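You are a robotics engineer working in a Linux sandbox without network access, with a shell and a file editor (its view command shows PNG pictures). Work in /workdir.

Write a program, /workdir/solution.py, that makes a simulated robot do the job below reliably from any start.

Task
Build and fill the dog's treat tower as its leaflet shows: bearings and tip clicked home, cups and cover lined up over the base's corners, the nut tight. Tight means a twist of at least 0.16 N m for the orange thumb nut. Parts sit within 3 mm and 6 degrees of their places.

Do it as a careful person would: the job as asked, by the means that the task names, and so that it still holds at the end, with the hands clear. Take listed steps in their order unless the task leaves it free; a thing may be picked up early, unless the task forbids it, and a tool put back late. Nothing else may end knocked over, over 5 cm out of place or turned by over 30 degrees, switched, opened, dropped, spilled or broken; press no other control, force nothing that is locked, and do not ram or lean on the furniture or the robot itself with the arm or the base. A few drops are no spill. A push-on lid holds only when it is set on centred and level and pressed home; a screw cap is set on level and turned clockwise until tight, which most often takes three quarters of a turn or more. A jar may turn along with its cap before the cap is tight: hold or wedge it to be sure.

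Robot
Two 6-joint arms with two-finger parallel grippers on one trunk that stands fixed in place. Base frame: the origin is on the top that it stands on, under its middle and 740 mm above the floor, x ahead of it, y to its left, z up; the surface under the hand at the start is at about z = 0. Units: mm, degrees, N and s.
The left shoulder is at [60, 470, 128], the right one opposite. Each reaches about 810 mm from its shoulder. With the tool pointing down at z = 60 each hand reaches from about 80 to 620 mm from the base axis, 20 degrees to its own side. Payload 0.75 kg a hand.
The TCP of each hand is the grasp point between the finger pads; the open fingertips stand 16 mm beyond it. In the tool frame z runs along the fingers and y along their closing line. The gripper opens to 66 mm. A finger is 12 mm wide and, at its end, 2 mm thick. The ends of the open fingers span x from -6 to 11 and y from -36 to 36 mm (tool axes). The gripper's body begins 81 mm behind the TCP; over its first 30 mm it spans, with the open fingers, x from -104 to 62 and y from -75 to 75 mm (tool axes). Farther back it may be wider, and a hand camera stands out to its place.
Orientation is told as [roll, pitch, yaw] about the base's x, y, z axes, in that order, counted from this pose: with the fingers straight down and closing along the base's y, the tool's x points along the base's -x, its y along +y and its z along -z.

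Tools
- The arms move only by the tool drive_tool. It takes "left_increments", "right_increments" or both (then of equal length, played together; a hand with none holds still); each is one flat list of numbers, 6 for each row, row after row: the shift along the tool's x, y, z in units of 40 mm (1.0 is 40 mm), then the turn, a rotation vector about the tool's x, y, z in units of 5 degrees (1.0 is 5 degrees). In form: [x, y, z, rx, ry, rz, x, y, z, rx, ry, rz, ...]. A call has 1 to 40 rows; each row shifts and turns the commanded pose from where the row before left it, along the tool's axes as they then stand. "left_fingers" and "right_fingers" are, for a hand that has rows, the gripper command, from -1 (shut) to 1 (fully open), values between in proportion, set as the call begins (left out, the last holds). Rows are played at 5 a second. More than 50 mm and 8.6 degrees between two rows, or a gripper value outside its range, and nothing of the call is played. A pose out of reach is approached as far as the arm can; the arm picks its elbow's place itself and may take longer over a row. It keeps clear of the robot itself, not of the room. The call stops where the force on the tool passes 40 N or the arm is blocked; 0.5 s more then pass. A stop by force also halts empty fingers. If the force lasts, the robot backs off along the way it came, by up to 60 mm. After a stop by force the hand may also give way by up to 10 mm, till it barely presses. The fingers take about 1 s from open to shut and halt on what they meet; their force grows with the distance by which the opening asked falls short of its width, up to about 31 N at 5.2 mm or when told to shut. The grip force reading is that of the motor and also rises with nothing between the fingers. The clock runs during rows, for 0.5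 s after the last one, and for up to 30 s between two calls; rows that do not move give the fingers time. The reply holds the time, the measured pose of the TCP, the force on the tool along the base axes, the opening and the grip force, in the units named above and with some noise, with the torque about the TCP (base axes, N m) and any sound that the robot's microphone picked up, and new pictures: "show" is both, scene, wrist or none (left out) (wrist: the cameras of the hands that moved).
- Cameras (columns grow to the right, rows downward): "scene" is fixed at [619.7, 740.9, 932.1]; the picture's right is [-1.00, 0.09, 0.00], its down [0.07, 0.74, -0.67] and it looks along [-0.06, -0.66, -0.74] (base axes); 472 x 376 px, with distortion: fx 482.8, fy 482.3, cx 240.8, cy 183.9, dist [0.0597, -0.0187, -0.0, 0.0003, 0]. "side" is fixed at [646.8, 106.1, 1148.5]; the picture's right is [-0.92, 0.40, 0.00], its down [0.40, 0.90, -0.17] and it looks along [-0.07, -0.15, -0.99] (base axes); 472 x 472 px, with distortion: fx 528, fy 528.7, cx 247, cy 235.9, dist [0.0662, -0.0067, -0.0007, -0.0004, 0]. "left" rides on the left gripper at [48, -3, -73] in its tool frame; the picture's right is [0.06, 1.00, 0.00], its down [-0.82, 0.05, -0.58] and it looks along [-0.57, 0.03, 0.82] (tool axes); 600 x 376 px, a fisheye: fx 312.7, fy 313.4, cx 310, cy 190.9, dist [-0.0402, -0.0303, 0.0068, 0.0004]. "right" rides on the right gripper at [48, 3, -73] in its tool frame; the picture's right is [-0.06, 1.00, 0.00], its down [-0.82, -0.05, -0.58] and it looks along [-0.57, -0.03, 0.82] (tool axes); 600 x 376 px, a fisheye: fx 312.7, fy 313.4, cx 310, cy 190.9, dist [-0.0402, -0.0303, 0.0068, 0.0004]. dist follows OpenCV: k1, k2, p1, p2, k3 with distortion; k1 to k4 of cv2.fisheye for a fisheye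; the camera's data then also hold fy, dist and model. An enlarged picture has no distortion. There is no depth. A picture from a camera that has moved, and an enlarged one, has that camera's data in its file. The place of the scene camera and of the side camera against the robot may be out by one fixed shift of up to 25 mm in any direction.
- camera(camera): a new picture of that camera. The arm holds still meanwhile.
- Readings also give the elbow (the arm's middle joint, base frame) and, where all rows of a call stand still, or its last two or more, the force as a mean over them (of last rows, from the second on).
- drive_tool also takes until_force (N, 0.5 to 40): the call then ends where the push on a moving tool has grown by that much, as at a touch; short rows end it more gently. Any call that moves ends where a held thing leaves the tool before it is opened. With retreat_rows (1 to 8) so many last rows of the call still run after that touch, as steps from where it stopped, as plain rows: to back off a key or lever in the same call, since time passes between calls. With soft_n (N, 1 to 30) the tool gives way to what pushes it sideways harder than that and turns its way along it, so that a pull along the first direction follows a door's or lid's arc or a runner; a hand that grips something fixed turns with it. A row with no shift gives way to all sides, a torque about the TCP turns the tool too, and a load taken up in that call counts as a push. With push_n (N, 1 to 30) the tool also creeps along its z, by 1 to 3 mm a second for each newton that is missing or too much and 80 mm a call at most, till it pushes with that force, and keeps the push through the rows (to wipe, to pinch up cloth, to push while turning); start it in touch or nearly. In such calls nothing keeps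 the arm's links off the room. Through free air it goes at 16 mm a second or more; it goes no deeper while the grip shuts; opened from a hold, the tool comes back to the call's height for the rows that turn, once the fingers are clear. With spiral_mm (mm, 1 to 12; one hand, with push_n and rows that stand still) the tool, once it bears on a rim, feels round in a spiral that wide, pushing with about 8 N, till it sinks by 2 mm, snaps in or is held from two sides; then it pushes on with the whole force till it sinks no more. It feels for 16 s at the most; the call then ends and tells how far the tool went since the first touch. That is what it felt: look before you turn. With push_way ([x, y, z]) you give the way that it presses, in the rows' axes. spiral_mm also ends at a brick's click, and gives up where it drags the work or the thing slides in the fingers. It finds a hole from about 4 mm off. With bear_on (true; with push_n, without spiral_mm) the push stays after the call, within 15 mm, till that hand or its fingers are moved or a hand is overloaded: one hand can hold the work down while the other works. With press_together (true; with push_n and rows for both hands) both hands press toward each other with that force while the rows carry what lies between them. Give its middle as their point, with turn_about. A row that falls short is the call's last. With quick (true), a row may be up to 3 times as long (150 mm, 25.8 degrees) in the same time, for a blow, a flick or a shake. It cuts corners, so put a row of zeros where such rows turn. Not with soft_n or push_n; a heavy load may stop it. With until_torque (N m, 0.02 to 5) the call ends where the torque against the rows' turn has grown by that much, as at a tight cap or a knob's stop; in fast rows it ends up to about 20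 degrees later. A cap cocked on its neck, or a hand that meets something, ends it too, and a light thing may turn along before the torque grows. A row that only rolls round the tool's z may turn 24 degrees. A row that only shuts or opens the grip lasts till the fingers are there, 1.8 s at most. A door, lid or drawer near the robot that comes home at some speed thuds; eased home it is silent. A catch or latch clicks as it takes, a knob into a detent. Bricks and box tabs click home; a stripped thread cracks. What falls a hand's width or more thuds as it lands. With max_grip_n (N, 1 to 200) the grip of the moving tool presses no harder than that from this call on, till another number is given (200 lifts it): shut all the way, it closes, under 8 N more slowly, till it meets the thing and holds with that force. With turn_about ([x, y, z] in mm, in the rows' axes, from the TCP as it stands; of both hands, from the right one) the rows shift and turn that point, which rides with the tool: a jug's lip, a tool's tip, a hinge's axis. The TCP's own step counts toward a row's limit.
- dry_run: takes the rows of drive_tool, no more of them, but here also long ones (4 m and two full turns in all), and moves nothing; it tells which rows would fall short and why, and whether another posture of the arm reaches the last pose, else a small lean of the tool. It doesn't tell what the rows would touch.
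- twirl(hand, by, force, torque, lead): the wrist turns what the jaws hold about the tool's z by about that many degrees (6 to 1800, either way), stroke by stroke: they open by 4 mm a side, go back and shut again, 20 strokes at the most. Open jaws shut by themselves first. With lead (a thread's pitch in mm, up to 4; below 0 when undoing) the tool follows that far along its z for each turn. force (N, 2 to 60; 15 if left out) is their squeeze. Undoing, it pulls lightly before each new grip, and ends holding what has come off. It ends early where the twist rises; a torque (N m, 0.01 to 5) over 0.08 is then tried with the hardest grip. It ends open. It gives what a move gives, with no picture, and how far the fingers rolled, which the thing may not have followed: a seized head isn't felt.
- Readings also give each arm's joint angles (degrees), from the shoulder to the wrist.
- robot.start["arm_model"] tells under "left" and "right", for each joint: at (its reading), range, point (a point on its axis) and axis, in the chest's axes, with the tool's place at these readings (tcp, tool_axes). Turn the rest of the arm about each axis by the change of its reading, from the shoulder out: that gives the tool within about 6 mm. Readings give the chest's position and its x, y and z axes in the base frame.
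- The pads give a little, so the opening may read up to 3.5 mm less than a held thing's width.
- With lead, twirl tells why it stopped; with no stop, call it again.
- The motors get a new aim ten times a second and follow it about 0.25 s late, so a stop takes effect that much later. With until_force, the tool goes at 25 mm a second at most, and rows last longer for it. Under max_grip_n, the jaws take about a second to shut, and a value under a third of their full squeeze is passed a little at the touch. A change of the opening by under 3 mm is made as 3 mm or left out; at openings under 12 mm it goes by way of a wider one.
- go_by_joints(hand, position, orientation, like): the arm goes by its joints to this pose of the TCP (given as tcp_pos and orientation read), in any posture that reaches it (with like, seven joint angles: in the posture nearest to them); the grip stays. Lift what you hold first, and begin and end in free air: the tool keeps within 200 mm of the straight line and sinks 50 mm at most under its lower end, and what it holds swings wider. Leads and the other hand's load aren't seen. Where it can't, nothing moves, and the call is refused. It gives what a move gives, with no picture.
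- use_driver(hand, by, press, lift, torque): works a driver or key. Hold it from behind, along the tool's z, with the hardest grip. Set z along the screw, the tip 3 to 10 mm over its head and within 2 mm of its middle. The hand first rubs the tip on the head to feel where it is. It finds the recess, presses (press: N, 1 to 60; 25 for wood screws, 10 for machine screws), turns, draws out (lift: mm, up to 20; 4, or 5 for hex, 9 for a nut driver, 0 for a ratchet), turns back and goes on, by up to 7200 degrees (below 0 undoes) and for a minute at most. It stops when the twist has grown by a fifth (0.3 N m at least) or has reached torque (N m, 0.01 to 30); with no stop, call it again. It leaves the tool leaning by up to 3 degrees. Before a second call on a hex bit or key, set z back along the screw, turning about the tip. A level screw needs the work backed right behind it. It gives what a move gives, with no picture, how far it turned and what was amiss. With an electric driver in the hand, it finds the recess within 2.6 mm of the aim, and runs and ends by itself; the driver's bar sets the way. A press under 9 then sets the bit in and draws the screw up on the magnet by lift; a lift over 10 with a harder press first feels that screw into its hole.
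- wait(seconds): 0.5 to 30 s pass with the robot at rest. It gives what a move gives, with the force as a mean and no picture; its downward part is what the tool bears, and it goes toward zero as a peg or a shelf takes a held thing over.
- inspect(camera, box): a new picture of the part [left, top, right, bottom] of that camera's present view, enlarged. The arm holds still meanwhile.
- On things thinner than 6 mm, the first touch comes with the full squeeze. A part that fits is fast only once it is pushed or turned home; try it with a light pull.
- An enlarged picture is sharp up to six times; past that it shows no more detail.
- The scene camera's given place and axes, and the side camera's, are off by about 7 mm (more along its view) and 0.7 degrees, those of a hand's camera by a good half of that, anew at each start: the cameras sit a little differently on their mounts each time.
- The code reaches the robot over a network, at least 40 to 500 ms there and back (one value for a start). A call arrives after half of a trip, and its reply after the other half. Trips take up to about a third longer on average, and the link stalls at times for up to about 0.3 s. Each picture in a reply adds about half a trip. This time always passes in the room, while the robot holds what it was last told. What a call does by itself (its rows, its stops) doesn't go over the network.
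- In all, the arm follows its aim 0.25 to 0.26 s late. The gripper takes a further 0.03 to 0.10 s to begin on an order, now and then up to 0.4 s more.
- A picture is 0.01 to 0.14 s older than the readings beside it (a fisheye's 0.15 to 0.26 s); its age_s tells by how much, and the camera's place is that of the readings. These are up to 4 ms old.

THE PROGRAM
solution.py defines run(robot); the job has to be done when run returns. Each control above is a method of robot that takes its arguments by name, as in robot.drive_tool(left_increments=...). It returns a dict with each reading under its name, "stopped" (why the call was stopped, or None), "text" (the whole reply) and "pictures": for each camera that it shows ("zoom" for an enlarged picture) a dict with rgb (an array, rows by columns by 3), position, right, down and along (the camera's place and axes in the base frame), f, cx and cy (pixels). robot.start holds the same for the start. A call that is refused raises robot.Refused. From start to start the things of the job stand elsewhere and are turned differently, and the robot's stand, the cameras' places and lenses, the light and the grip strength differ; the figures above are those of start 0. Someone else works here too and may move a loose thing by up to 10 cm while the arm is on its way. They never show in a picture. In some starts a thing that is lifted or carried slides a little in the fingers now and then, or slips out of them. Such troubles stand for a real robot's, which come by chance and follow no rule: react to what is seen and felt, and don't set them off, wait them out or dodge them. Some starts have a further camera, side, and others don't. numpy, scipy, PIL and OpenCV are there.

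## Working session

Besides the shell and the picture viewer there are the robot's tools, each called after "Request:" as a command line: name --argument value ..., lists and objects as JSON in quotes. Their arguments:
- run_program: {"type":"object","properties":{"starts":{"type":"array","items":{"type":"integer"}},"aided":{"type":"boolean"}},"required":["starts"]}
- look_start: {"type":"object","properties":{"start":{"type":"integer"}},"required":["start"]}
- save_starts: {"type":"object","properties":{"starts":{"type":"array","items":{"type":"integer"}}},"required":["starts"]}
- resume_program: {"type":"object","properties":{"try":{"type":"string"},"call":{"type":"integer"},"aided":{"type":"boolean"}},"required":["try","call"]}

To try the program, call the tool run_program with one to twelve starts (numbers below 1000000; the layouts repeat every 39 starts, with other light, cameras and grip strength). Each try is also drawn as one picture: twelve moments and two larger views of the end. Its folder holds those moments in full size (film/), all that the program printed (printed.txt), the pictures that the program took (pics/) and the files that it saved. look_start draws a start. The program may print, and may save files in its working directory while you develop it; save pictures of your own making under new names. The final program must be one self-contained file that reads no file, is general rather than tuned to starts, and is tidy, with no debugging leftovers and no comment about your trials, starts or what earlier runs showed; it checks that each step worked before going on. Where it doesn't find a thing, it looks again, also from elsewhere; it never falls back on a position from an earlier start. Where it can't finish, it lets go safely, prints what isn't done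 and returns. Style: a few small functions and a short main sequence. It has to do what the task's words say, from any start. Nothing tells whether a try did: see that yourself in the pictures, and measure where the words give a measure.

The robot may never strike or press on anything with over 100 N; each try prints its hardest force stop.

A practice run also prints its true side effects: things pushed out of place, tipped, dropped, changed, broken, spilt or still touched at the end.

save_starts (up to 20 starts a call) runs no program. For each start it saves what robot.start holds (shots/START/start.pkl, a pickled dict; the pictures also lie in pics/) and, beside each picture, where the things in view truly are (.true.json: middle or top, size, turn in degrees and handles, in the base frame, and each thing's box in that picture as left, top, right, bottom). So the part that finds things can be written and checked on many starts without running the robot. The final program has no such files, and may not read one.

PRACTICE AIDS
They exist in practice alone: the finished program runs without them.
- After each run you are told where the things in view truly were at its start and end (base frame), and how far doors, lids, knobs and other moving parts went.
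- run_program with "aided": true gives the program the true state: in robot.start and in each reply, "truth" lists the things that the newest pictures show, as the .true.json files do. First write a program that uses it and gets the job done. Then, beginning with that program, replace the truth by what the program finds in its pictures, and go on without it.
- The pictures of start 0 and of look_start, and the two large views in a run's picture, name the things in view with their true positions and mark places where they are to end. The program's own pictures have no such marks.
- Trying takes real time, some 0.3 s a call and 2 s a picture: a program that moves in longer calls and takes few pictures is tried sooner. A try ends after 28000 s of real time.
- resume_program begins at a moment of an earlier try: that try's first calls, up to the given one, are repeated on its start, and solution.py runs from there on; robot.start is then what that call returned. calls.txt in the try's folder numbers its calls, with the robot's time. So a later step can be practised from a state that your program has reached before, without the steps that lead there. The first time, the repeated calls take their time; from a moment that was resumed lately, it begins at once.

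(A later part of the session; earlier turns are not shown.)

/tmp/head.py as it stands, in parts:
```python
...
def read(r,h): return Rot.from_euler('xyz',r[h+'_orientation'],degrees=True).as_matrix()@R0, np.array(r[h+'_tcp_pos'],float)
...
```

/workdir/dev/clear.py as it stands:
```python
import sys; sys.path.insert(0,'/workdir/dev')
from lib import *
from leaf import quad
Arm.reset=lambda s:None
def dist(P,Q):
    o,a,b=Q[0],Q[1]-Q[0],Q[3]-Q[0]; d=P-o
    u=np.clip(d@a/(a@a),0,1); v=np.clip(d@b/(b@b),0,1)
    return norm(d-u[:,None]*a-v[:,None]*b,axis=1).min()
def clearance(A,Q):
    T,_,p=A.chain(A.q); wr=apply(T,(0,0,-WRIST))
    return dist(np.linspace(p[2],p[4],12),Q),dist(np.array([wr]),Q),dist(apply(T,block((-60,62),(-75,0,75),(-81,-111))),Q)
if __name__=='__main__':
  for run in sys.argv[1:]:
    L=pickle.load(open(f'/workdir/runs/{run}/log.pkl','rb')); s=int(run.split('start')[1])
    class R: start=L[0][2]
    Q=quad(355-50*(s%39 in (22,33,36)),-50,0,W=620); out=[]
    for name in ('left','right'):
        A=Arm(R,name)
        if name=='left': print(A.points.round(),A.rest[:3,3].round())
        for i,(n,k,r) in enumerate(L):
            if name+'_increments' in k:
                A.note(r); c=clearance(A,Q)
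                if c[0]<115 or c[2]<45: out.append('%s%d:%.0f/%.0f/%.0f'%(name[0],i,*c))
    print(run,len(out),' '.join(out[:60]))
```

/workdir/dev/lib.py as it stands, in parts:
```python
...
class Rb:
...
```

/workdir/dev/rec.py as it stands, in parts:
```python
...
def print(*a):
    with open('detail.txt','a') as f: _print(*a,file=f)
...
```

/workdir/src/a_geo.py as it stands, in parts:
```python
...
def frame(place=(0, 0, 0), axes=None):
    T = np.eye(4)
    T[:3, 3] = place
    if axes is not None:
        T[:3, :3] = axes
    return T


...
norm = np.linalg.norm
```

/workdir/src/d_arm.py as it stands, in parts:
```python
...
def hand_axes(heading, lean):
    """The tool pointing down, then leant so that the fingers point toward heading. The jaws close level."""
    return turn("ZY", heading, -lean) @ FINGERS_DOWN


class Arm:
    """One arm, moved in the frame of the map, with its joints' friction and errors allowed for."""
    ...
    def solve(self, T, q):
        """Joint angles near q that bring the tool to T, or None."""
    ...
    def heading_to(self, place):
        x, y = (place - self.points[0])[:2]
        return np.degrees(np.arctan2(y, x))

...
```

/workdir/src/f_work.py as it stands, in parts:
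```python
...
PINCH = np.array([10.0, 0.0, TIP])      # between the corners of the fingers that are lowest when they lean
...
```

View /tmp/a.png

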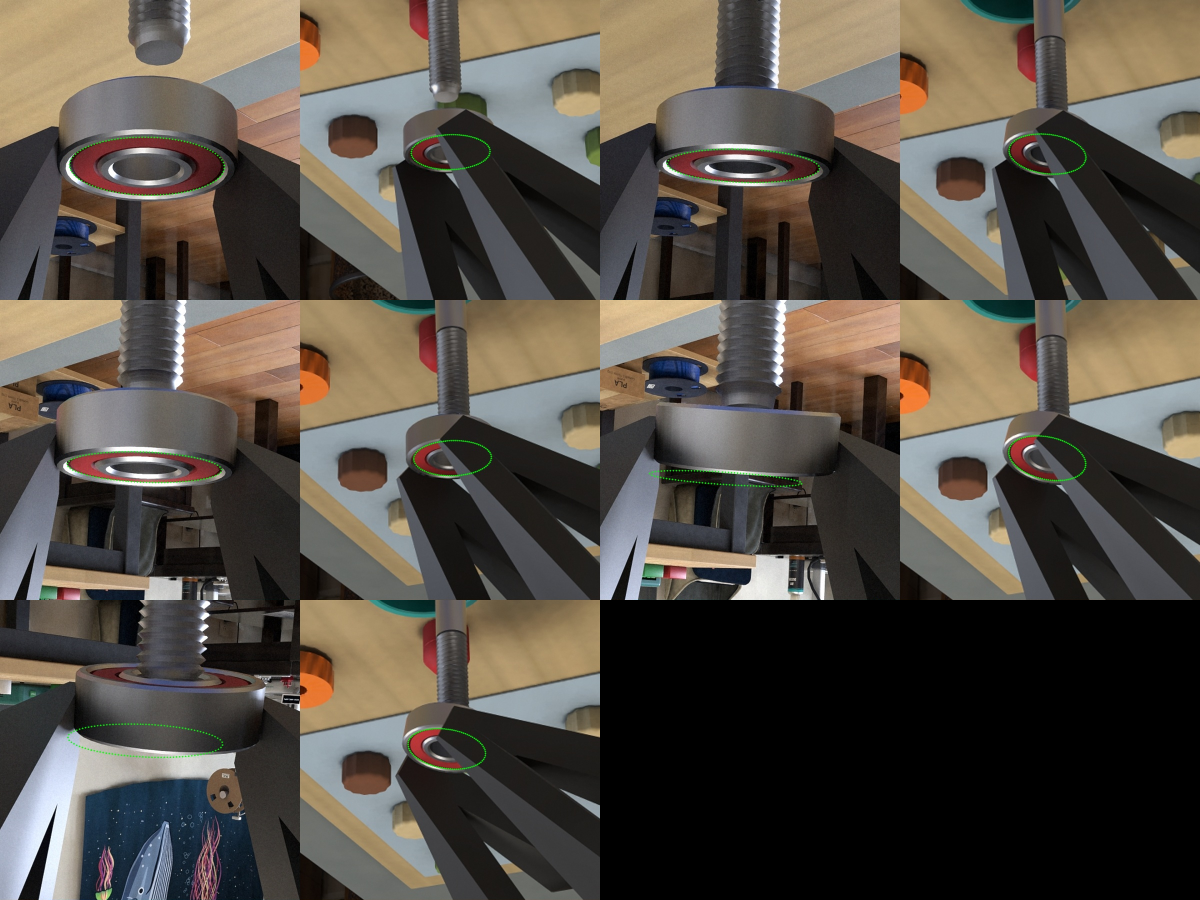

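```bash
cd /workdir
python3 - <<'E'
import glob,re,numpy as np
rows={}
for f in sorted(glob.glob('runs/0[34]*/detail.txt')):
    L=[l for l in open(f) if not l.startswith('TRUTH')]
    for i,l in enumerate(L):
        if l.startswith('peck'):
            j=i+1
            while j<len(L) and ' align ' not in L[j]: j+=1
            if j==len(L): continue
            m=re.findall(r'\[([^\]]*)\]',L[j]); kind=L[j].split()[2]
            g=np.array(m[1].split(),float); at=np.array(m[2].split(),float); off=np.array(re.findall(r'\[([^\]]*)\]',l)[0].split(),float)
            nxt=L[j+1][:4] if j+1<len(L) else ''
            rows.setdefault(kind if kind in('bearing','nut','tip','cover') else 'tier',[]).append((f[5:-11],at[2],np.hypot(*g[3:5]),np.hypot(*at[:2]),off[2],nxt))
for k,v in rows.items():
    h=np.array([r[1] for r in v]); print(k,len(v),'h pct',np.percentile(h,[0,10,50,90,100]).round(1))
    for r in v:
        if r[1]>(107 if k!='tip' else 109) and k!='tier' and k!='cover' or r[1]>108.5 or r[2]>4: print('   ',r[0],'h %.1f tilt %.1f lat %.1f lag %.1f'%r[1:5],r[5])
E
grep -h -B1 "^found" runs/0[34]*/detail.txt | grep -v TRUTH | cut -c1-110 | paste - - - | head -30; cat dev/clear2.py
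```

```text
tier 113 h pct [102.9 104.  105.3 109.3 109.9]
    036_start22 h 109.8 tilt 0.8 lat 1.3 lag 2.4 peck
    036_start22 h 109.3 tilt 2.4 lat 0.8 lag 1.1 BIND
    036_start22 h 109.6 tilt 4.1 lat 0.6 lag 0.2 BIND
    036_start24 h 109.1 tilt 0.1 lat 1.0 lag 2.3 d004
    036_start3 h 108.9 tilt 0.2 lat 0.3 lag 2.1 d004
    036_start30 h 109.3 tilt 4.5 lat 1.5 lag -0.4 d004
    036_start4 h 108.7 tilt 0.2 lat 0.3 lag 2.1 d004
    036_start4 h 109.8 tilt 2.5 lat 0.6 lag 0.8 peck
    036_start6 h 109.3 tilt 0.1 lat 0.7 lag 2.9 BIND
    036_start8 h 108.7 tilt 0.2 lat 0.9 lag 2.4 d004
    036_start9 h 109.0 tilt 0.2 lat 1.3 lag 2.6 BIND
    037_start20 h 109.6 tilt 0.2 lat 0.9 lag 4.5 BIND
    037_start24 h 108.7 tilt 0.1 lat 0.8 lag 1.7 d004
    037_start30 h 109.6 tilt 1.4 lat 1.1 lag 2.1 BIND
    037_start31 h 109.8 tilt 0.9 lat 1.2 lag 2.0 peck
    037_start31 h 109.0 tilt 2.8 lat 1.0 lag 1.1 d047
    037_start4 h 109.5 tilt 0.3 lat 1.0 lag 2.3 BIND
    044_start2003 h 109.9 tilt 0.1 lat 0.6 lag 3.0 peck
    044_start2032 h 109.3 tilt 0.1 lat 0.5 lag 2.7 d023
    045_start2011 h 109.6 tilt 2.0 lat 1.1 lag 1.5 d023
    045_start2019 h 109.7 tilt 0.0 lat 0.6 lag 2.7 d042
bearing 119 h pct [101.  102.3 103.7 109.7 112.1]
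    036_start2 h 108.6 tilt 21.7 lat 0.3 lag 3.0 push
    036_start24 h 105.1 tilt 12.8 lat 0.3 lag 2.7 push
    036_start3 h 109.9 tilt 7.5 lat 0.8 lag 4.3 peck
    036_start8 h 105.4 tilt 9.9 lat 0.8 lag 4.6 push
    036_start9 h 105.3 tilt 14.0 lat 0.2 lag 3.4 push
    037_start13 h 105.2 tilt 12.8 lat 0.7 lag 4.2 push
    037_start13 h 110.1 tilt 5.5 lat 0.5 lag 5.2 peck
    037_start13 h 110.4 tilt 8.8 lat 0.7 lag 4.6 peck
    037_start20 h 109.7 tilt 13.0 lat 1.2 lag 3.6 peck
    037_start20 h 110.3 tilt 3.1 lat 0.9 lag 5.3 peck
    037_start20 h 112.1 tilt 1.0 lat 4.1 lag 5.5 peck
    037_start28 h 109.2 tilt 13.1 lat 0.8 lag 4.0 BIND
    037_start30 h 108.9 tilt 12.0 lat 1.2 lag 4.0 push
    037_start30 h 110.1 tilt 12.9 lat 0.9 lag 4.9 peck
    037_start30 h 110.3 tilt 6.6 lat 1.1 lag 5.2 peck
    037_start33 h 111.1 tilt 0.7 lat 3.5 lag 6.1 peck
    037_start37 h 105.1 tilt 15.6 lat 0.9 lag -0.2 push
    037_start37 h 109.9 tilt 13.6 lat 0.5 lag 4.0 peck
    044_start1030 h 110.0 tilt 10.5 lat 1.5 lag 4.8 peck
    044_start1030 h 110.2 tilt 7.6 lat 0.6 lag 5.3 peck
    044_start2003 h 109.8 tilt 2.1 lat 0.5 lag 5.2 peck
    044_start2017 h 104.3 tilt 9.5 lat 0.6 lag 4.0 push
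    044_start2019 h 105.8 tilt 7.5 lat 0.6 lag 0.8 push
    044_start2019 h 108.0 tilt 11.4 lat 1.9 lag 4.1 push
    044_start2020 h 105.6 tilt 9.1 lat 0.5 lag 3.3 push
    045_start2017 h 109.3 tilt 8.9 lat 1.0 lag 4.4 BIND
cover 35 h pct [103.2 105.  107.9 110.3 112. ]
    036_start2 h 109.8 tilt 0.4 lat 0.7 lag 2.2 peck
    036_start2 h 109.9 tilt 0.3 lat 1.0 lag 3.0 peck
    037_start13 h 110.6 tilt 0.0 lat 1.3 lag 3.2 peck
    037_start28 h 109.7 tilt 0.0 lat 0.3 lag 2.5 d064
    037_start30 h 109.6 tilt 0.1 lat 0.4 lag 2.4 d070
    037_start31 h 110.6 tilt 0.0 lat 0.9 lag 3.2 peck
    037_start31 h 112.0 tilt 0.0 lat 1.6 lag 4.6 peck
    037_start31 h 109.7 tilt 0.1 lat 0.8 lag 4.2 peck
    044_start2011 h 109.9 tilt 3.0 lat 0.7 lag 1.0 peck
    044_start2011 h 109.6 tilt 1.1 lat 0.6 lag 1.7 d064
    044_start2013 h 109.0 tilt 0.1 lat 0.7 lag 2.5 d061
    044_start2032 h 111.5 tilt 0.0 lat 1.1 lag 4.7 peck
    045_start2013 h 109.2 tilt 0.2 lat 0.3 lag 1.9 d061
nut 30 h pct [101.  102.3 103.4 110.9 113. ]
    036_start7 h 103.9 tilt 4.9 lat 0.5 lag -0.5 gues
    037_start12 h 105.3 tilt 6.1 lat 0.4 lag 1.6 gues
    037_start13 h 111.2 tilt 0.2 lat 0.9 lag 6.9 peck
    037_start31 h 111.7 tilt 6.5 lat 1.0 lag 4.8 peck
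    037_start31 h 110.9 tilt 2.4 lat 1.2 lag 7.7 peck
    044_start2003 h 113.0 tilt 4.0 lat 1.2 lag 5.6 peck
tip 22 h pct [107.1 107.8 108.5 109.1 109.4]
    036_start2 h 109.4 tilt 1.1 lat 0.5 lag 4.8 push
    036_start22 h 109.1 tilt 0.7 lat 0.5 lag 4.2 push
    036_start3 h 109.4 tilt 2.3 lat 0.5 lag 4.6 push
    036_start5 h 108.5 tilt 0.3 lat 0.5 lag 3.9 push
    036_start7 h 108.7 tilt 0.6 lat 0.7 lag 3.8 push
    037_start13 h 109.0 tilt 1.0 lat 0.4 lag 4.6 push
    037_start30 h 109.0 tilt 0.7 lat 0.6 lag 4.1 push
    037_start33 h 108.9 tilt 0.6 lat 0.8 lag 4.8 push
    044_start2020 h 108.6 tilt 0.8 lat 0.5 lag 4.3 push
    044_start2032 h 108.8 tilt 0.6 lat 0.3 lag 4.5 push
    045_start2011 h 108.6 tilt 1.0 lat 0.6 lag 4.2 push
d001 sight teal 0.07 [17.06 16.91 -0.16  0.    0.   -9.2 ]	found {'at': array([ 559.36, -200.76,    9.  ]), 'score': 0.6003116038400759}	--
d001 sight teal 0.03 [  3.29 -12.89   0.19   0.     0.    -8.68]	found {'at': array([ 607.56, -135.07,    9.  ]), 'score': 0.5604125663712226}	--
d047 sight bearing 0.15 [9.26 9.79 0.01 0.   0.   0.  ]	found {'at': array([414.59, 221.69,  13.47]), 'score': 0.517475962638855}	--
d039 sight pink 0.07 [11.95 19.74 -0.51  0.    0.   -9.63]	found {'at': array([ 529.56, -367.04,    9.  ]), 'score': 0.4750360182935418}	--
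d042 align pink [0.05 0.  ] [ 0.07  0.07 -2.88  0.45 -0.13  3.11] at [  0.07   0.07 108.12] cams [-0.2  0.2 -0	found {'at': array([ 519.7 , -316.92,    9.  ]), 'score': 0.5889114454004444}	--
missed off [-0.42 -0.37  0.42] w 13.8 F [-0.1  0.2  0.5] 	found {'at': array([552.48, 102.36,   5.35]), 'score': 0.8053000569343567}	--
missed off [-1.01 -1.11 -0.25] w 13.8 F [ 0.1 -0.1 -0.8] 	found {'at': array([551.73, 101.46,   5.29]), 'score': 0.8120756149291992}	--
missed off [-1.03 -0.87 -0.12] w 13.8 F [ 2.1 -0.9 -1. ] 	found {'at': array([549.68, 101.36,   5.5 ]), 'score': 0.8019223809242249}	--
missed off [-0.08 -0.23  0.48] w 13.8 F [-1.1  1.  -1.7] 	found {'at': array([549.83, 100.21,   5.24]), 'score': 0.8212534189224243}	--
missed off [-0.28 -0.1   0.64] w 13.8 F [-1.2 -0.2 -0.6] 	found {'at': array([549.24, 100.79,   5.16]), 'score': 0.8056010007858276}	--
missed off [-0.55 -0.6  -1.1 ] w 13.8 F [-0.5 -0.5 -0.1] 	found {'at': array([549.05, 100.06,   4.94]), 'score': 0.8065553307533264}	--
d058 sight cover 0.03 [ 2.21 12.84 -0.09  0.    0.   -2.57]	found {'at': array([ 504.6, -147. ,    9. ]), 'score': 0.4713273996996415}	--
d040 sight pink 0.02 [ -8.41 -14.56   0.47   0.     0.     9.81]	found {'at': array([ 543.96, -307.36,    9.  ]), 'score': 0.498954459644149}	--
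d046 align pink [0.04 0.  ] [-0.12 -0.01 -0.88  0.09 -0.2  -4.5 ] at [ -0.12  -0.01 110.12] cams [ 0.1 -0.8 -0	found {'at': array([ 568.09, -278.59,    9.  ]), 'score': 0.6617310633431653}	--
d021 sight yellow 0.09 [31.58 -1.    1.13  0.    0.    0.05]	found {'at': array([ 518.23, -322.37,    9.  ]), 'score': 0.4840204737057137}	--
d065 sight nut 0.00 [-8.21  8.98  0.01  0.    0.    0.  ]	found {'at': array([602.44, 150.18,   7.1 ]), 'score': 0.6392519412617808}	--
d063 sight nut 0.00 [15.55  5.93  0.15  0.    0.    0.  ]	found {'at': array([596.36,  40.65,   9.04]), 'score': 0.3744139549062739}	--
found {'at': array([597.12,  40.47,   8.04]), 'score': 0.6057511630423662}	--	found {'at': array([597.2 ,  40.2 ,   7.66]), 'score': 0.5778308295929966}
--	found {'at': array([597.25,  40.41,   8.04]), 'score': 0.5846883526468125}	--
found {'at': array([597.55,  40.36,   7.75]), 'score': 0.5620961056250123}	--	found {'at': array([597.07,  40.35,   7.83]), 'score': 0.5698683503984499}
import sys; sys.path.insert(0,'/workdir/dev')
from clear import *
LF=pickle.load(open('/workdir/dev/leaflets.pkl','rb'))
def phases(run):
    return sorted((int(l.split()[-1]),l.split()[1]) for l in open(f'/workdir/runs/{run}/detail.txt') if l.startswith('# '))
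for run in sys.argv[1:]:
    L=pickle.load(open(f'/workdir/runs/{run}/log.pkl','rb')); s=int(run.split('start')[1]); sh=s%39 in (22,33,36)
    class R: start=L[0][2]
    QS={k:quad(*p) for k,p in LF.items() if (k in (22,33,36))==sh}; P=phases(run); best={}
    for name in ('left','right'):
        A=Arm(R,name)
        for i,(n,k,r) in enumerate(L):
            if name+'_increments' in k:
                A.note(r); ph=next((p for c,p in P if i<=c),'end'); T,_,p=A.chain(A.q)
                F=np.linspace(p[2],p[4],12); Hd=apply(T,block((-60,62),(-75,0,75),(-81,-111)))
                for kk,Q in QS.items():
                    for w,pts in (('arm',F),('hand',Hd)):
                        d=dist(pts,Q); e=best.setdefault((name,ph,w),{}); e[kk]=min(e.get(kk,(999,0)),(round(d),i))
    for key,e in best.items():
        o=sorted(e.items(),key=lambda t:t[1])[:4]
        if o[0][1][0]<(75 if key[2]=='arm' else 35): print(run[4:],*key,' '.join('s%d:%d@%d'%(k,*v) for k,v in o))
```

```bash
cd /workdir && python3 - <<'E'
import glob,re,numpy as np
for f in sorted(glob.glob('runs/0[34]*/detail.txt')):
    L=[l for l in open(f) if not l.startswith('TRUTH')]
    seq=[]
    for i,l in enumerate(L):
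        if ' sight bearing' in l: seq=[]
        if ' align bearing' in l:
            m=re.findall(r'\[([^\]]*)\]',l); g=np.array(m[1].split(),float); at=np.array(m[2].split(),float)
            h=np.array([.682,-.731]); c=np.array([.731,.682])
            if at[2]>90: seq.append((round(float(g[3:5]@c),1),round(float(at[2]),1),round(float(at[:2]@h),1),round(float(at[:2]@c),1)))
            elif seq:
                if max(abs(s[0]) for s in seq)>5 or len(seq)>2: print(f[5:-11],seq)
                seq=[]
E
cat dev/clear.py dev/lib.py
```

```text
036_start2 [(0.1, 120.9, -1.3, -1.6), (21.7, 108.6, 0.3, -0.1)]
036_start24 [(0.5, 119.3, 1.1, -0.6), (12.8, 105.1, -0.2, 0.2)]
036_start3 [(1.2, 120.8, -0.0, -1.3), (7.5, 109.9, 0.6, -0.4), (0.1, 103.5, 0.1, -0.9)]
036_start8 [(-0.4, 121.2, -1.1, -1.0), (9.8, 105.4, -0.8, 0.1)]
036_start9 [(0.2, 126.4, 0.6, -2.1), (14.0, 105.3, -0.2, 0.1)]
037_start13 [(0.7, 128.0, -2.2, -2.1), (12.8, 105.2, -0.7, -0.1)]
037_start13 [(1.0, 124.5, -1.8, -0.1), (5.5, 110.1, 0.5, 0.0), (-0.0, 103.5, -0.4, -0.0)]
037_start13 [(0.8, 125.6, -1.1, 1.7), (8.8, 110.4, 0.5, -0.5), (0.3, 103.8, 0.0, -0.1)]
037_start20 [(1.2, 124.7, -0.9, 1.1), (13.0, 109.7, 1.0, -0.6), (3.0, 110.3, 0.9, 0.0), (0.3, 112.1, 2.9, -2.9), (0.2, 103.1, 0.9, -1.6)]
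037_start28 [(0.1, 126.3, -2.5, -0.8), (13.0, 109.2, 0.7, -0.3), (9.0, 111.5, 0.8, -0.8)]
037_start30 [(0.5, 121.6, -0.7, -1.7), (12.0, 108.9, 1.0, -0.7)]
037_start30 [(1.0, 120.8, -0.1, -0.2), (12.9, 110.1, 0.9, -0.1), (6.6, 110.3, 0.8, -0.7), (0.6, 105.2, -0.6, -0.8)]
037_start33 [(0.4, 120.3, -0.5, -2.8), (0.7, 111.1, 1.8, -3.0), (0.1, 102.3, -0.2, -0.4)]
037_start37 [(0.5, 119.6, -0.0, -1.1), (15.6, 105.1, -0.9, 0.3)]
037_start37 [(1.2, 119.3, -0.1, 0.6), (13.6, 109.9, 0.5, 0.2), (0.2, 103.6, -0.2, 0.5)]
044_start1030 [(0.8, 125.4, -2.9, -0.4), (10.4, 110.0, 1.5, 0.1), (0.3, 105.5, -0.2, 0.2)]
044_start1030 [(1.2, 125.0, -2.6, -0.2), (7.6, 110.2, 0.5, -0.3), (-0.5, 103.9, 0.4, -0.3)]
044_start2003 [(0.5, 120.7, 0.0, 1.5), (2.1, 109.8, 0.5, -0.0), (-0.3, 103.2, 0.1, -1.1)]
044_start2017 [(0.4, 119.2, -0.6, -0.6), (9.5, 104.3, -0.6, -0.0)]
044_start2019 [(0.4, 120.1, -2.1, 2.4), (7.4, 105.8, -0.6, 0.3)]
044_start2019 [(0.2, 119.0, -1.3, 0.4), (11.4, 108.0, 1.7, -0.9)]
044_start2020 [(0.7, 120.2, -1.1, 0.1), (9.1, 105.6, 0.3, -0.5)]
import sys; sys.path.insert(0,'/workdir/dev')
from lib import *
from leaf import quad
Arm.reset=lambda s:None
def dist(P,Q):
    o,a,b=Q[0],Q[1]-Q[0],Q[3]-Q[0]; d=P-o
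    u=np.clip(d@a/(a@a),0,1); v=np.clip(d@b/(b@b),0,1)
    return norm(d-u[:,None]*a-v[:,None]*b,axis=1).min()
def clearance(A,Q):
    T,_,p=A.chain(A.q); wr=apply(T,(0,0,-WRIST))
    return dist(np.linspace(p[2],p[4],12),Q),dist(np.array([wr]),Q),dist(apply(T,block((-60,62),(-75,0,75),(-81,-111))),Q)
if __name__=='__main__':
  for run in sys.argv[1:]:
    L=pickle.load(open(f'/workdir/runs/{run}/log.pkl','rb')); s=int(run.split('start')[1])
    class R: start=L[0][2]
    Q=quad(355-50*(s%39 in (22,33,36)),-50,0,W=620); out=[]
    for name in ('left','right'):
        A=Arm(R,name)
        if name=='left': print(A.points.round(),A.rest[:3,3].round())
        for i,(n,k,r) in enumerate(L):
            if name+'_increments' in k:
                A.note(r); c=clearance(A,Q)
                if c[0]<115 or c[2]<45: out.append('%s%d:%.0f/%.0f/%.0f'%(name[0],i,*c))
    print(run,len(out),' '.join(out[:60]))
import sys,glob,pickle,json,os
for _f in sorted(glob.glob('/workdir/src/[a-y]_*.py')): exec(compile(open(_f).read(),_f,'exec'))
np.set_printoptions(precision=2,suppress=True,linewidth=170)
def load(png):
    p=json.load(open(png[:-4]+'.json'))
    p={k:(np.array(v,float) if isinstance(v,list) else v) for k,v in p.items()}
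    p['rgb']=cv2.imread(png)[...,::-1].copy(); return p
def overlay(view,items,txt='',sc=1):
    im=cv2.resize(np.clip(view.rgb[...,::-1],0,255).astype(np.uint8),None,fx=sc,fy=sc,interpolation=cv2.INTER_CUBIC)
    for shape,T in items:
        P,n,k=edge_points(view,shape,T)
        for u,kk in zip((view.project(apply(T,P))+0.5)*sc-0.5,k): cv2.circle(im,tuple(np.round(u*16).astype(int)),16,(255,0,255) if kk else (0,255,0),-1,cv2.LINE_AA,4)
    cv2.putText(im,txt,(4,14),0,0.5,(0,0,255),1); return im
def sheet(ims,cols,out='/tmp/a.png',sc=1):
    ims=[cv2.resize(i,None,fx=sc,fy=sc,interpolation=cv2.INTER_AREA) for i in ims]
    H=max(i.shape[0] for i in ims);W=max(i.shape[1] for i in ims)
    ims=[cv2.copyMakeBorder(i,0,H-i.shape[0],0,W-i.shape[1],0) for i in ims]
    while len(ims)%cols: ims.append(ims[0]*0)
    cv2.imwrite(out,np.vstack([np.hstack(ims[k:k+cols]) for k in range(0,len(ims),cols)]))
def world(s=0):
    o=np.array([-50,-50,0.]) if s%39 in (22,33,36) else np.zeros(3)
    B=[('teal',(613,-170,9)),('pink',(613,-315,9)),('yellow',(467,-315,9)),('cover',(467,-170,9)),('base',(505,-10,9)),('nut',(615,105,9)),('tip',(550,105,9))]+[('bearing',(430,y,15)) for y in (180,240,300)]
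    for i,y in enumerate((195,255,315)):
        for j,x in enumerate((515,570,625)): B.append((('oat','spinach','liver')[(i+j)%3],(x,y,10.5)))
    return [(n,frame(o+p)) for n,p in B]
class Rb:
    def __init__(self,s): self.start=pickle.load(open(f'/workdir/shots/{s}/start.pkl','rb'))
class Replay:
    """plays a run's replies back in order; skips to the next picture when one is asked for"""
    Refused=RuntimeError
    def __init__(s,run,i=0):
        s.run=run; s.log=pickle.load(open(f'/workdir/runs/{run}/log.pkl','rb')); s.start=s.last=s.log[0][2]; s.i=i
        calls=[j for j,l in enumerate(s.log) if l[0] in ('camera','inspect')]
        s.files=dict(zip(calls,sorted(glob.glob(f'/workdir/runs/{run}/pics/*.png'),key=lambda f:int(f.split('/')[-1].split('_')[0]))[-len(calls):]))
    def drive_tool(s,**k):
        if s.i+1<len(s.log) and s.log[s.i+1][0] not in ('camera','inspect'): s.i+=1; s.last=s.log[s.i][2]
        return s.last
    go_by_joints=wait=drive_tool
    def camera(s,**k):
        s.i+=1
        while s.log[s.i][0] not in ('camera','inspect'): s.last=s.log[s.i][2]; s.i+=1
        name='zoom' if s.log[s.i][0]=='inspect' else s.log[s.i][1]['camera']
        return {'text':'','pictures':{name:load(s.files[s.i])}}
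    inspect=camera
def replay(run,state,first=0):
    """the bench at a checkpoint of a run, with the run's replies played back"""
    R=Replay(run); B=begin(R,f'{run}/state_{state}' if '/' not in state else state); R.i=B.calls-first; return B
exec(open('/workdir/dev/rec.py').read())
os.makedirs('/tmp/w',exist_ok=True); os.chdir('/tmp/w'); print=_print
def aims_of(run,name,s=4):
    """replays the commanded pose of one arm: yields (i,call,kwargs,reply,aim,q)"""
    A=Arm(Rb(s),name); T=None
    for i,(n,k,r) in enumerate(pickle.load(open(f'/workdir/runs/{run}/log.pkl','rb'))):
        if n=='go_by_joints' and k['hand']==name: T=frame(k['position'],turn('xyz',*k['orientation'])@FINGERS_DOWN)
        elif n=='drive_tool' and name+'_increments' in k and T is not None:
            for row in np.reshape(k[name+'_increments'],(-1,6)): T=T@frame(row[:3]*40,cv2.Rodrigues(np.radians(row[3:]*5))[0])
        else: continue
        A.note(r); yield i,n,k,r,A.solve(T,A.q,lambda q:A.chain(q)[0]),A.q,A
        if r['stopped']: T=None
```

```bash
cd /workdir && cat > dev/t_drift.py <<'E'
import sys,re,numpy as np
for run in sys.argv[1:]:
    last={}; out=[]; 
    for l in open(f'/workdir/runs/{run}/detail.txt'):
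        if l.startswith('# '): out.append('\n'+l.strip()+' ->'); continue
        if not l.startswith('TRUTH'): continue
        n=int(l.split()[1]); it=[(k,*map(int,(x,y,z,w))) for k,x,y,z,w in re.findall(r'(\w+)\((-?\d+),(-?\d+),(-?\d+)\|(-?\d+)',l)]
        cups=[i for i in it if i[0]=='cup']
        for k,x,y,z,w in it:
            if k in('liv','spi','oat'):
                c=[c for c in cups if -2<=z-c[3]<=3]
                if not c: continue
                c=c[0]; a=np.radians(c[4]-90); hub=np.array([455,-58]) if c[1]<470 else np.array([505,-10])
                d=[(np.array([x,y])-hub-48*np.array([np.cos(a+t),np.sin(a+t)]),j) for j,t in enumerate(np.radians([-60,60,180]))]
                d,j=min(d,key=lambda e:np.linalg.norm(e[0])); key=k+str(j)
                if np.linalg.norm(d)<9 and (key not in last or np.linalg.norm(d-last[key])>1.6):
                    last[key]=d; out.append('%d:%s(%.0f,%.0f)'%(n,key,*d))
    print(run,' '.join(out))
E
python3 dev/t_drift.py 045_start2011 045_start2013 045_start2019 | cut -c1-700
```

```text
045_start2011 
# finding_the_parts call 46 -> 
# teal_tier call 96 -> 
# teal_bearing call 143 -> 161:liv0(-0,-1) 183:liv1(-0,-3) 206:liv2(0,-1) 
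# liver_treats call 217 -> 
# yellow_tier call 264 -> 
# yellow_bearing call 310 -> 326:spi0(-1,-2) 328:spi0(1,-1) 330:spi0(2,-3) 350:spi1(-1,-0) 375:spi2(0,-1) 
# spinach_treats call 386 -> 
# pink_tier call 438 -> 
# pink_bearing call 482 -> 498:oat0(-1,1) 522:oat1(-1,-1) 543:oat2(-1,-1) 
# oat_treats call 558 -> 
# cover call 601 -> 774:spi0(1,-1) 849:liv0(1,1) 867:spi2(-1,1) 867:oat1(-3,2) 867:oat2(-2,1) 868:spi1(-2,2) 868:oat0(-1,4) 869:liv1(-1,-0) 869:spi2(-2,3) 869:oat2(-3,3) 869:oat1(-4,5) 870:liv2(-1,1) 872:liv1(-0,-3) 872:spi2(-1,-0) 872:spi1(-0,0) 872:oat0(-1,2) 872:oat2(-1,-0) 872:oat1(-1,0) 893:spi0(-0,-0) 
# nut call 897 -> 914:liv0(-0,2) 914:spi1(-2,1) 922:oat0(-2,3) 922:oat1(-3,2) 
# tip call 940 ->
045_start2013 
# finding_the_parts call 54 -> 
# teal_tier call 104 -> 
# teal_bearing call 151 -> 168:liv0(-0,-0) 187:liv1(-1,-2) 189:liv1(-0,0) 213:liv2(1,1) 
# liver_treats call 224 -> 
# yellow_tier call 269 -> 
# yellow_bearing call 315 -> 333:spi0(-0,1) 355:spi1(-1,1) 377:spi2(-1,1) 
# spinach_treats call 388 -> 
# pink_tier call 432 -> 
# pink_bearing call 476 -> 493:oat0(-1,0) 512:oat1(-1,0) 533:oat2(-1,0) 
# oat_treats call 544 -> 
# cover call 587 -> 682:spi0(-0,3) 682:spi1(1,1) 682:oat1(0,1) 810:oat0(1,-1) 858:oat1(-1,0) 859:spi0(-0,1) 859:spi1(0,-0) 
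# nut call 867 -> 
# tip call 910 ->
045_start2019 
# finding_the_parts call 52 -> 
# teal_tier call 101 -> 
# teal_bearing call 150 -> 168:liv0(-2,-0) 189:liv1(-0,-1) 211:liv2(-1,1) 
# liver_treats call 222 -> 
# yellow_tier call 268 -> 
# yellow_bearing call 313 -> 329:spi0(-2,-0) 333:spi0(2,1) 352:spi1(-3,-0) 353:spi1(-1,2) 377:spi2(-1,0) 
# spinach_treats call 388 -> 
# pink_tier call 432 -> 
# pink_bearing call 477 -> 494:oat0(-0,2) 513:oat1(-1,1) 533:oat2(-2,1) 
# oat_treats call 546 -> 
# cover call 589 -> 600:spi2(-0,2) 601:spi1(-1,0) 603:oat2(-0,1) 607:oat0(2,3) 611:liv0(-1,0) 623:oat2(2,1) 624:oat1(0,-0) 627:oat0(4,3) 637:spi0(4,1) 637:oat0(5,5) 637:oat2(3,3) 640:liv2(1,-0)
```

```bash
cd /workdir && python3 - <<'E'
import glob,re,numpy as np
for f in sorted(glob.glob('runs/03[67]*/detail.txt')+glob.glob('runs/04*/detail.txt')):
    R=[(float(l.split()[2]),int(l.split()[3]),float(l.split()[4])) for l in open(f) if l.startswith('twist')]
    if not R: continue
    k=next((i for i,r in enumerate(R) if r[1]>0),len(R)); fast=np.array([r[2] for r in R[:k]]); slow=np.array([r[2] for r in R[k:]])
    j=next((i for i,s in enumerate(slow) if s>0.2),len(slow))
    if j<1: print(f, 'odd',slow); continue
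    print(f[5:-11],'fast %.2f/%.2f slow %.2f/%.2f n%d |'%(np.median(fast),fast.max(),np.median(slow[:j]),slow[:max(1,j-1)].max(),j),' '.join('%.0f'%(100*s) for s in slow[j-1:]))
E
```

```text
036_start2 fast 0.10/0.16 slow 0.06/0.13 n21 | 5 24 30 51
036_start22 fast 0.11/0.13 slow 0.06/0.14 n21 | 15 25 28 40
036_start3 fast 0.11/0.15 slow 0.08/0.14 n22 | 19 33 44
036_start5 fast 0.12/0.16 slow 0.08/0.13 n13 | 8 27 32 35 8 25 31 18 11 2 35 23 7 17 29 14 11 5 36 41
036_start6 fast 0.08/0.13 slow 0.07/0.13 n16 | 12 24 32 20 15 5 4 28 29 12 42
036_start7 fast 0.08/0.12 slow 0.08/0.20 n23 | 16 29 34
036_start8 fast 0.12/0.15 slow 0.08/0.19 n22 | 2 25 41
036_start9 fast 0.09/0.13 slow 0.05/0.10 n21 | 5 21 24 48
037_start11 fast 0.09/0.14 slow 0.06/0.10 n19 | 14 28 32 29 24 30 13 1 6 10 0 29 22 24 13 21 44 2 38
037_start12 fast 0.08/0.14 slow 0.06/0.08 n20 | 10 22 25 20 41 34
037_start13 fast 0.08/0.12 slow 0.04/0.11 n23 | 16 21 21 12 28 40 11 -5 34
037_start28 fast 0.08/0.14 slow 0.06/0.12 n19 | 18 25 36 25 42
037_start30 fast 0.09/0.12 slow 0.07/0.10 n18 | 17 27 37 47
037_start31 fast 0.09/0.11 slow 0.07/0.12 n25 | 15 23 27 46 13 35
037_start33 fast 0.11/0.16 slow 0.08/0.12 n32 | 17 24 55 52
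044_start1030 fast 0.09/0.14 slow 0.07/0.14 n19 | 11 28 30 35 36
runs/044_start2003/detail.txt odd []
044_start2011 fast 0.11/0.15 slow 0.06/0.14 n24 | 5 23 30 35 20 30 26 8 22 5 4 7 34 28 11 21 13 10 6 32 27 19 8 40 25 26 39
044_start2013 fast 0.11/0.17 slow 0.04/0.10 n18 | 8 25 16 6 13 4 -2 10 34 32 23 21 15 10 18 36 34 21 32 16 8 14 47 38
044_start2017 fast 0.11/0.15 slow 0.07/0.16 n20 | 14 32 14 -18 37 26 27 14 1 15 -5 38
044_start2019 fast 0.09/0.13 slow 0.08/0.12 n19 | 19 26 28 28 26 16 20 3 42 31 13 28 28 14 3 35
044_start2020 fast 0.08/0.14 slow 0.07/0.13 n19 | 13 29 18 30 27 24 14 9 45 34
044_start2032 fast 0.08/0.15 slow 0.07/0.12 n20 | 14 21 29 30 29 23 8 31 35 9 29 32 23 4 40
045_start2011 fast 0.11/0.15 slow 0.06/0.12 n19 | 13 31 26 32 33 29 13 31 15 3 26 26 21 15 11 34 29 23 31 27 18 10 56 44
045_start2013 fast 0.10/0.14 slow 0.07/0.19 n26 | 17 36 30 -4 24 23 24 11 10 38
```

```bash
cd /workdir && python3 - <<'E'
import glob,re,numpy as np
rows={}
for f in sorted(glob.glob('runs/03[67]*/detail.txt')+glob.glob('runs/04*/detail.txt')):
    L=[l for l in open(f) if not l.startswith('TRUTH')]
    for i,l in enumerate(L[:-1]):
        if l.startswith('peck') and ' align ' in L[i+1]:
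            m=re.findall(r'\[([^\]]*)\]',L[i+1]); kind=L[i+1].split()[2]
            g=np.array(m[1].split(),float); at=np.array(m[2].split(),float); off=np.array(re.findall(r'\[([^\]]*)\]',l)[0].split(),float)
            k=kind if kind in('bearing','nut','tip','cover') else 'tier'
            a=np.radians(-47 if k in('bearing','nut','tip') else 46); h=np.array([np.cos(a),np.sin(a)]); c=np.array([-h[1],h[0]])
            caught=at[2]>108.5 or (k=='bearing' and np.hypot(*g[3:5])>4)
            rows.setdefault((k,bool(caught)),[]).append((at[:2]@h,at[:2]@c,off[:2]@h,off[:2]@c,off[2]))
for k,v in sorted(rows.items()):
    v=np.array(v); print(k,len(v),'at along/across, hand off along/across/z: mean',v.mean(0).round(2),'sd',v.std(0).round(2),'share along>0 %.2f'%(v[:,0]>0).mean())
E
python3 - <<'E'
import sys; sys.path.insert(0,'/workdir/dev')
exec(open('/workdir/dev/lib.py').read())
Arm.reset=lambda s:None
for s in (0,22):
  A=Arm(Rb(s),'left'); rod=np.array([505,-10.]) if s==0 else np.array([455,-58.])
  for z in (131,40):
    for sw in (0,-8,-15):
      q=A.q; out=[]
      for lean in (30,35,40,45,50,55,60,65):
        q1=A.solve(frame(np.r_[rod,z]-hand_axes(A.heading_to(np.r_[rod,0])+sw,lean)@PINCH,hand_axes(A.heading_to(np.r_[rod,0])+sw,lean)),q)
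        if q1 is None: out.append('--'); continue
        q=q1; out.append('%d:%.0f/%.0f'%(lean,*np.degrees(q[[3,4]])))
      print(s,z,sw,' '.join(out))
print(np.degrees(A.range))
E
```

```text
('bearing', False) 90 at along/across, hand off along/across/z: mean [ 0.04 -0.26 -0.   -0.11 -0.88] sd [0.36 0.36 0.35 0.36 0.75] share along>0 0.49
('bearing', True) 26 at along/across, hand off along/across/z: mean [ 0.54 -0.38  1.65 -0.14  4.08] sd [0.86 0.81 0.46 0.63 1.36] share along>0 0.73
('cover', False) 21 at along/across, hand off along/across/z: mean [-0.27 -0.14 -0.12 -0.15 -0.44] sd [0.41 0.33 0.54 0.36 1.12] share along>0 0.24
('cover', True) 13 at along/across, hand off along/across/z: mean [ 0.56 -0.14  0.68 -0.    2.85] sd [0.52 0.42 0.57 0.5  1.08] share along>0 0.85
('nut', False) 25 at along/across, hand off along/across/z: mean [ 0.04 -0.23  0.05  0.08 -0.63] sd [0.39 0.3  0.47 0.4  0.8 ] share along>0 0.44
('nut', True) 4 at along/across, hand off along/across/z: mean [0.22 0.4  1.4  0.18 6.24] sd [0.77 0.55 0.85 0.53 1.15] share along>0 0.50
('tier', False) 87 at along/across, hand off along/across/z: mean [-0.23 -0.07 -0.13 -0.12 -1.05] sd [0.34 0.35 0.4  0.36 1.16] share along>0 0.26
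('tier', True) 21 at along/across, hand off along/across/z: mean [ 0.68 -0.33  0.66 -0.16  2.01] sd [0.4  0.32 0.4  0.3  1.03] share along>0 0.90
('tip', False) 10 at along/across, hand off along/across/z: mean [ 0.32 -0.05  0.25  0.13  3.32] sd [0.17 0.22 0.28 0.25 0.69] share along>0 1.00
('tip', True) 11 at along/across, hand off along/across/z: mean [ 0.48 -0.12  0.31  0.1   4.34] sd [0.13 0.22 0.2  0.34 0.32] share along>0 1.00
0 131 0 30:0/66 35:0/54 40:0/44 45:0/34 50:0/25 55:0/16 60:0/7 65:-0/-1
0 131 -8 30:5/66 35:7/55 40:9/45 45:12/36 50:18/27 55:28/19 60:50/13 65:93/10
0 131 -15 30:9/68 35:12/57 40:16/48 45:22/39 50:30/31 55:42/25 60:61/20 65:86/19
0 40 0 30:0/49 35:0/39 40:0/30 45:0/21 50:0/12 55:0/3 60:-0/-6 65:-0/-14
0 40 -8 30:6/50 35:9/40 40:12/31 45:19/23 50:33/15 55:66/10 60:116/11 65:142/17
0 40 -15 30:11/52 35:15/43 40:21/34 45:31/27 50:46/21 55:70/17 60:98/18 65:119/22
22 131 0 30:0/67 35:0/55 40:0/45 45:0/35 50:0/26 55:0/17 60:0/8 65:-0/-1
22 131 -8 30:5/68 35:7/56 40:9/46 45:12/37 50:17/28 55:27/20 60:47/13 65:89/10
22 131 -15 30:9/71 35:12/58 40:16/49 45:21/40 50:29/32 55:41/25 60:59/21 65:84/19
22 40 0 30:0/50 35:0/40 40:0/31 45:0/22 50:0/13 55:0/4 60:-0/-5 65:-0/-13
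22 40 -8 30:6/51 35:8/41 40:12/32 45:18/23 50:31/16 55:62/10 60:112/10 65:140/16
22 40 -15 30:11/53 35:15/44 40:21/35 45:30/28 50:45/21 55:68/18 60:96/18 65:118/21
[[-175.  175.]
 [-104.   70.]
 [   2.  178.]
 [-175.  175.]
 [-105.  126.]
 [-175.  175.]]
```

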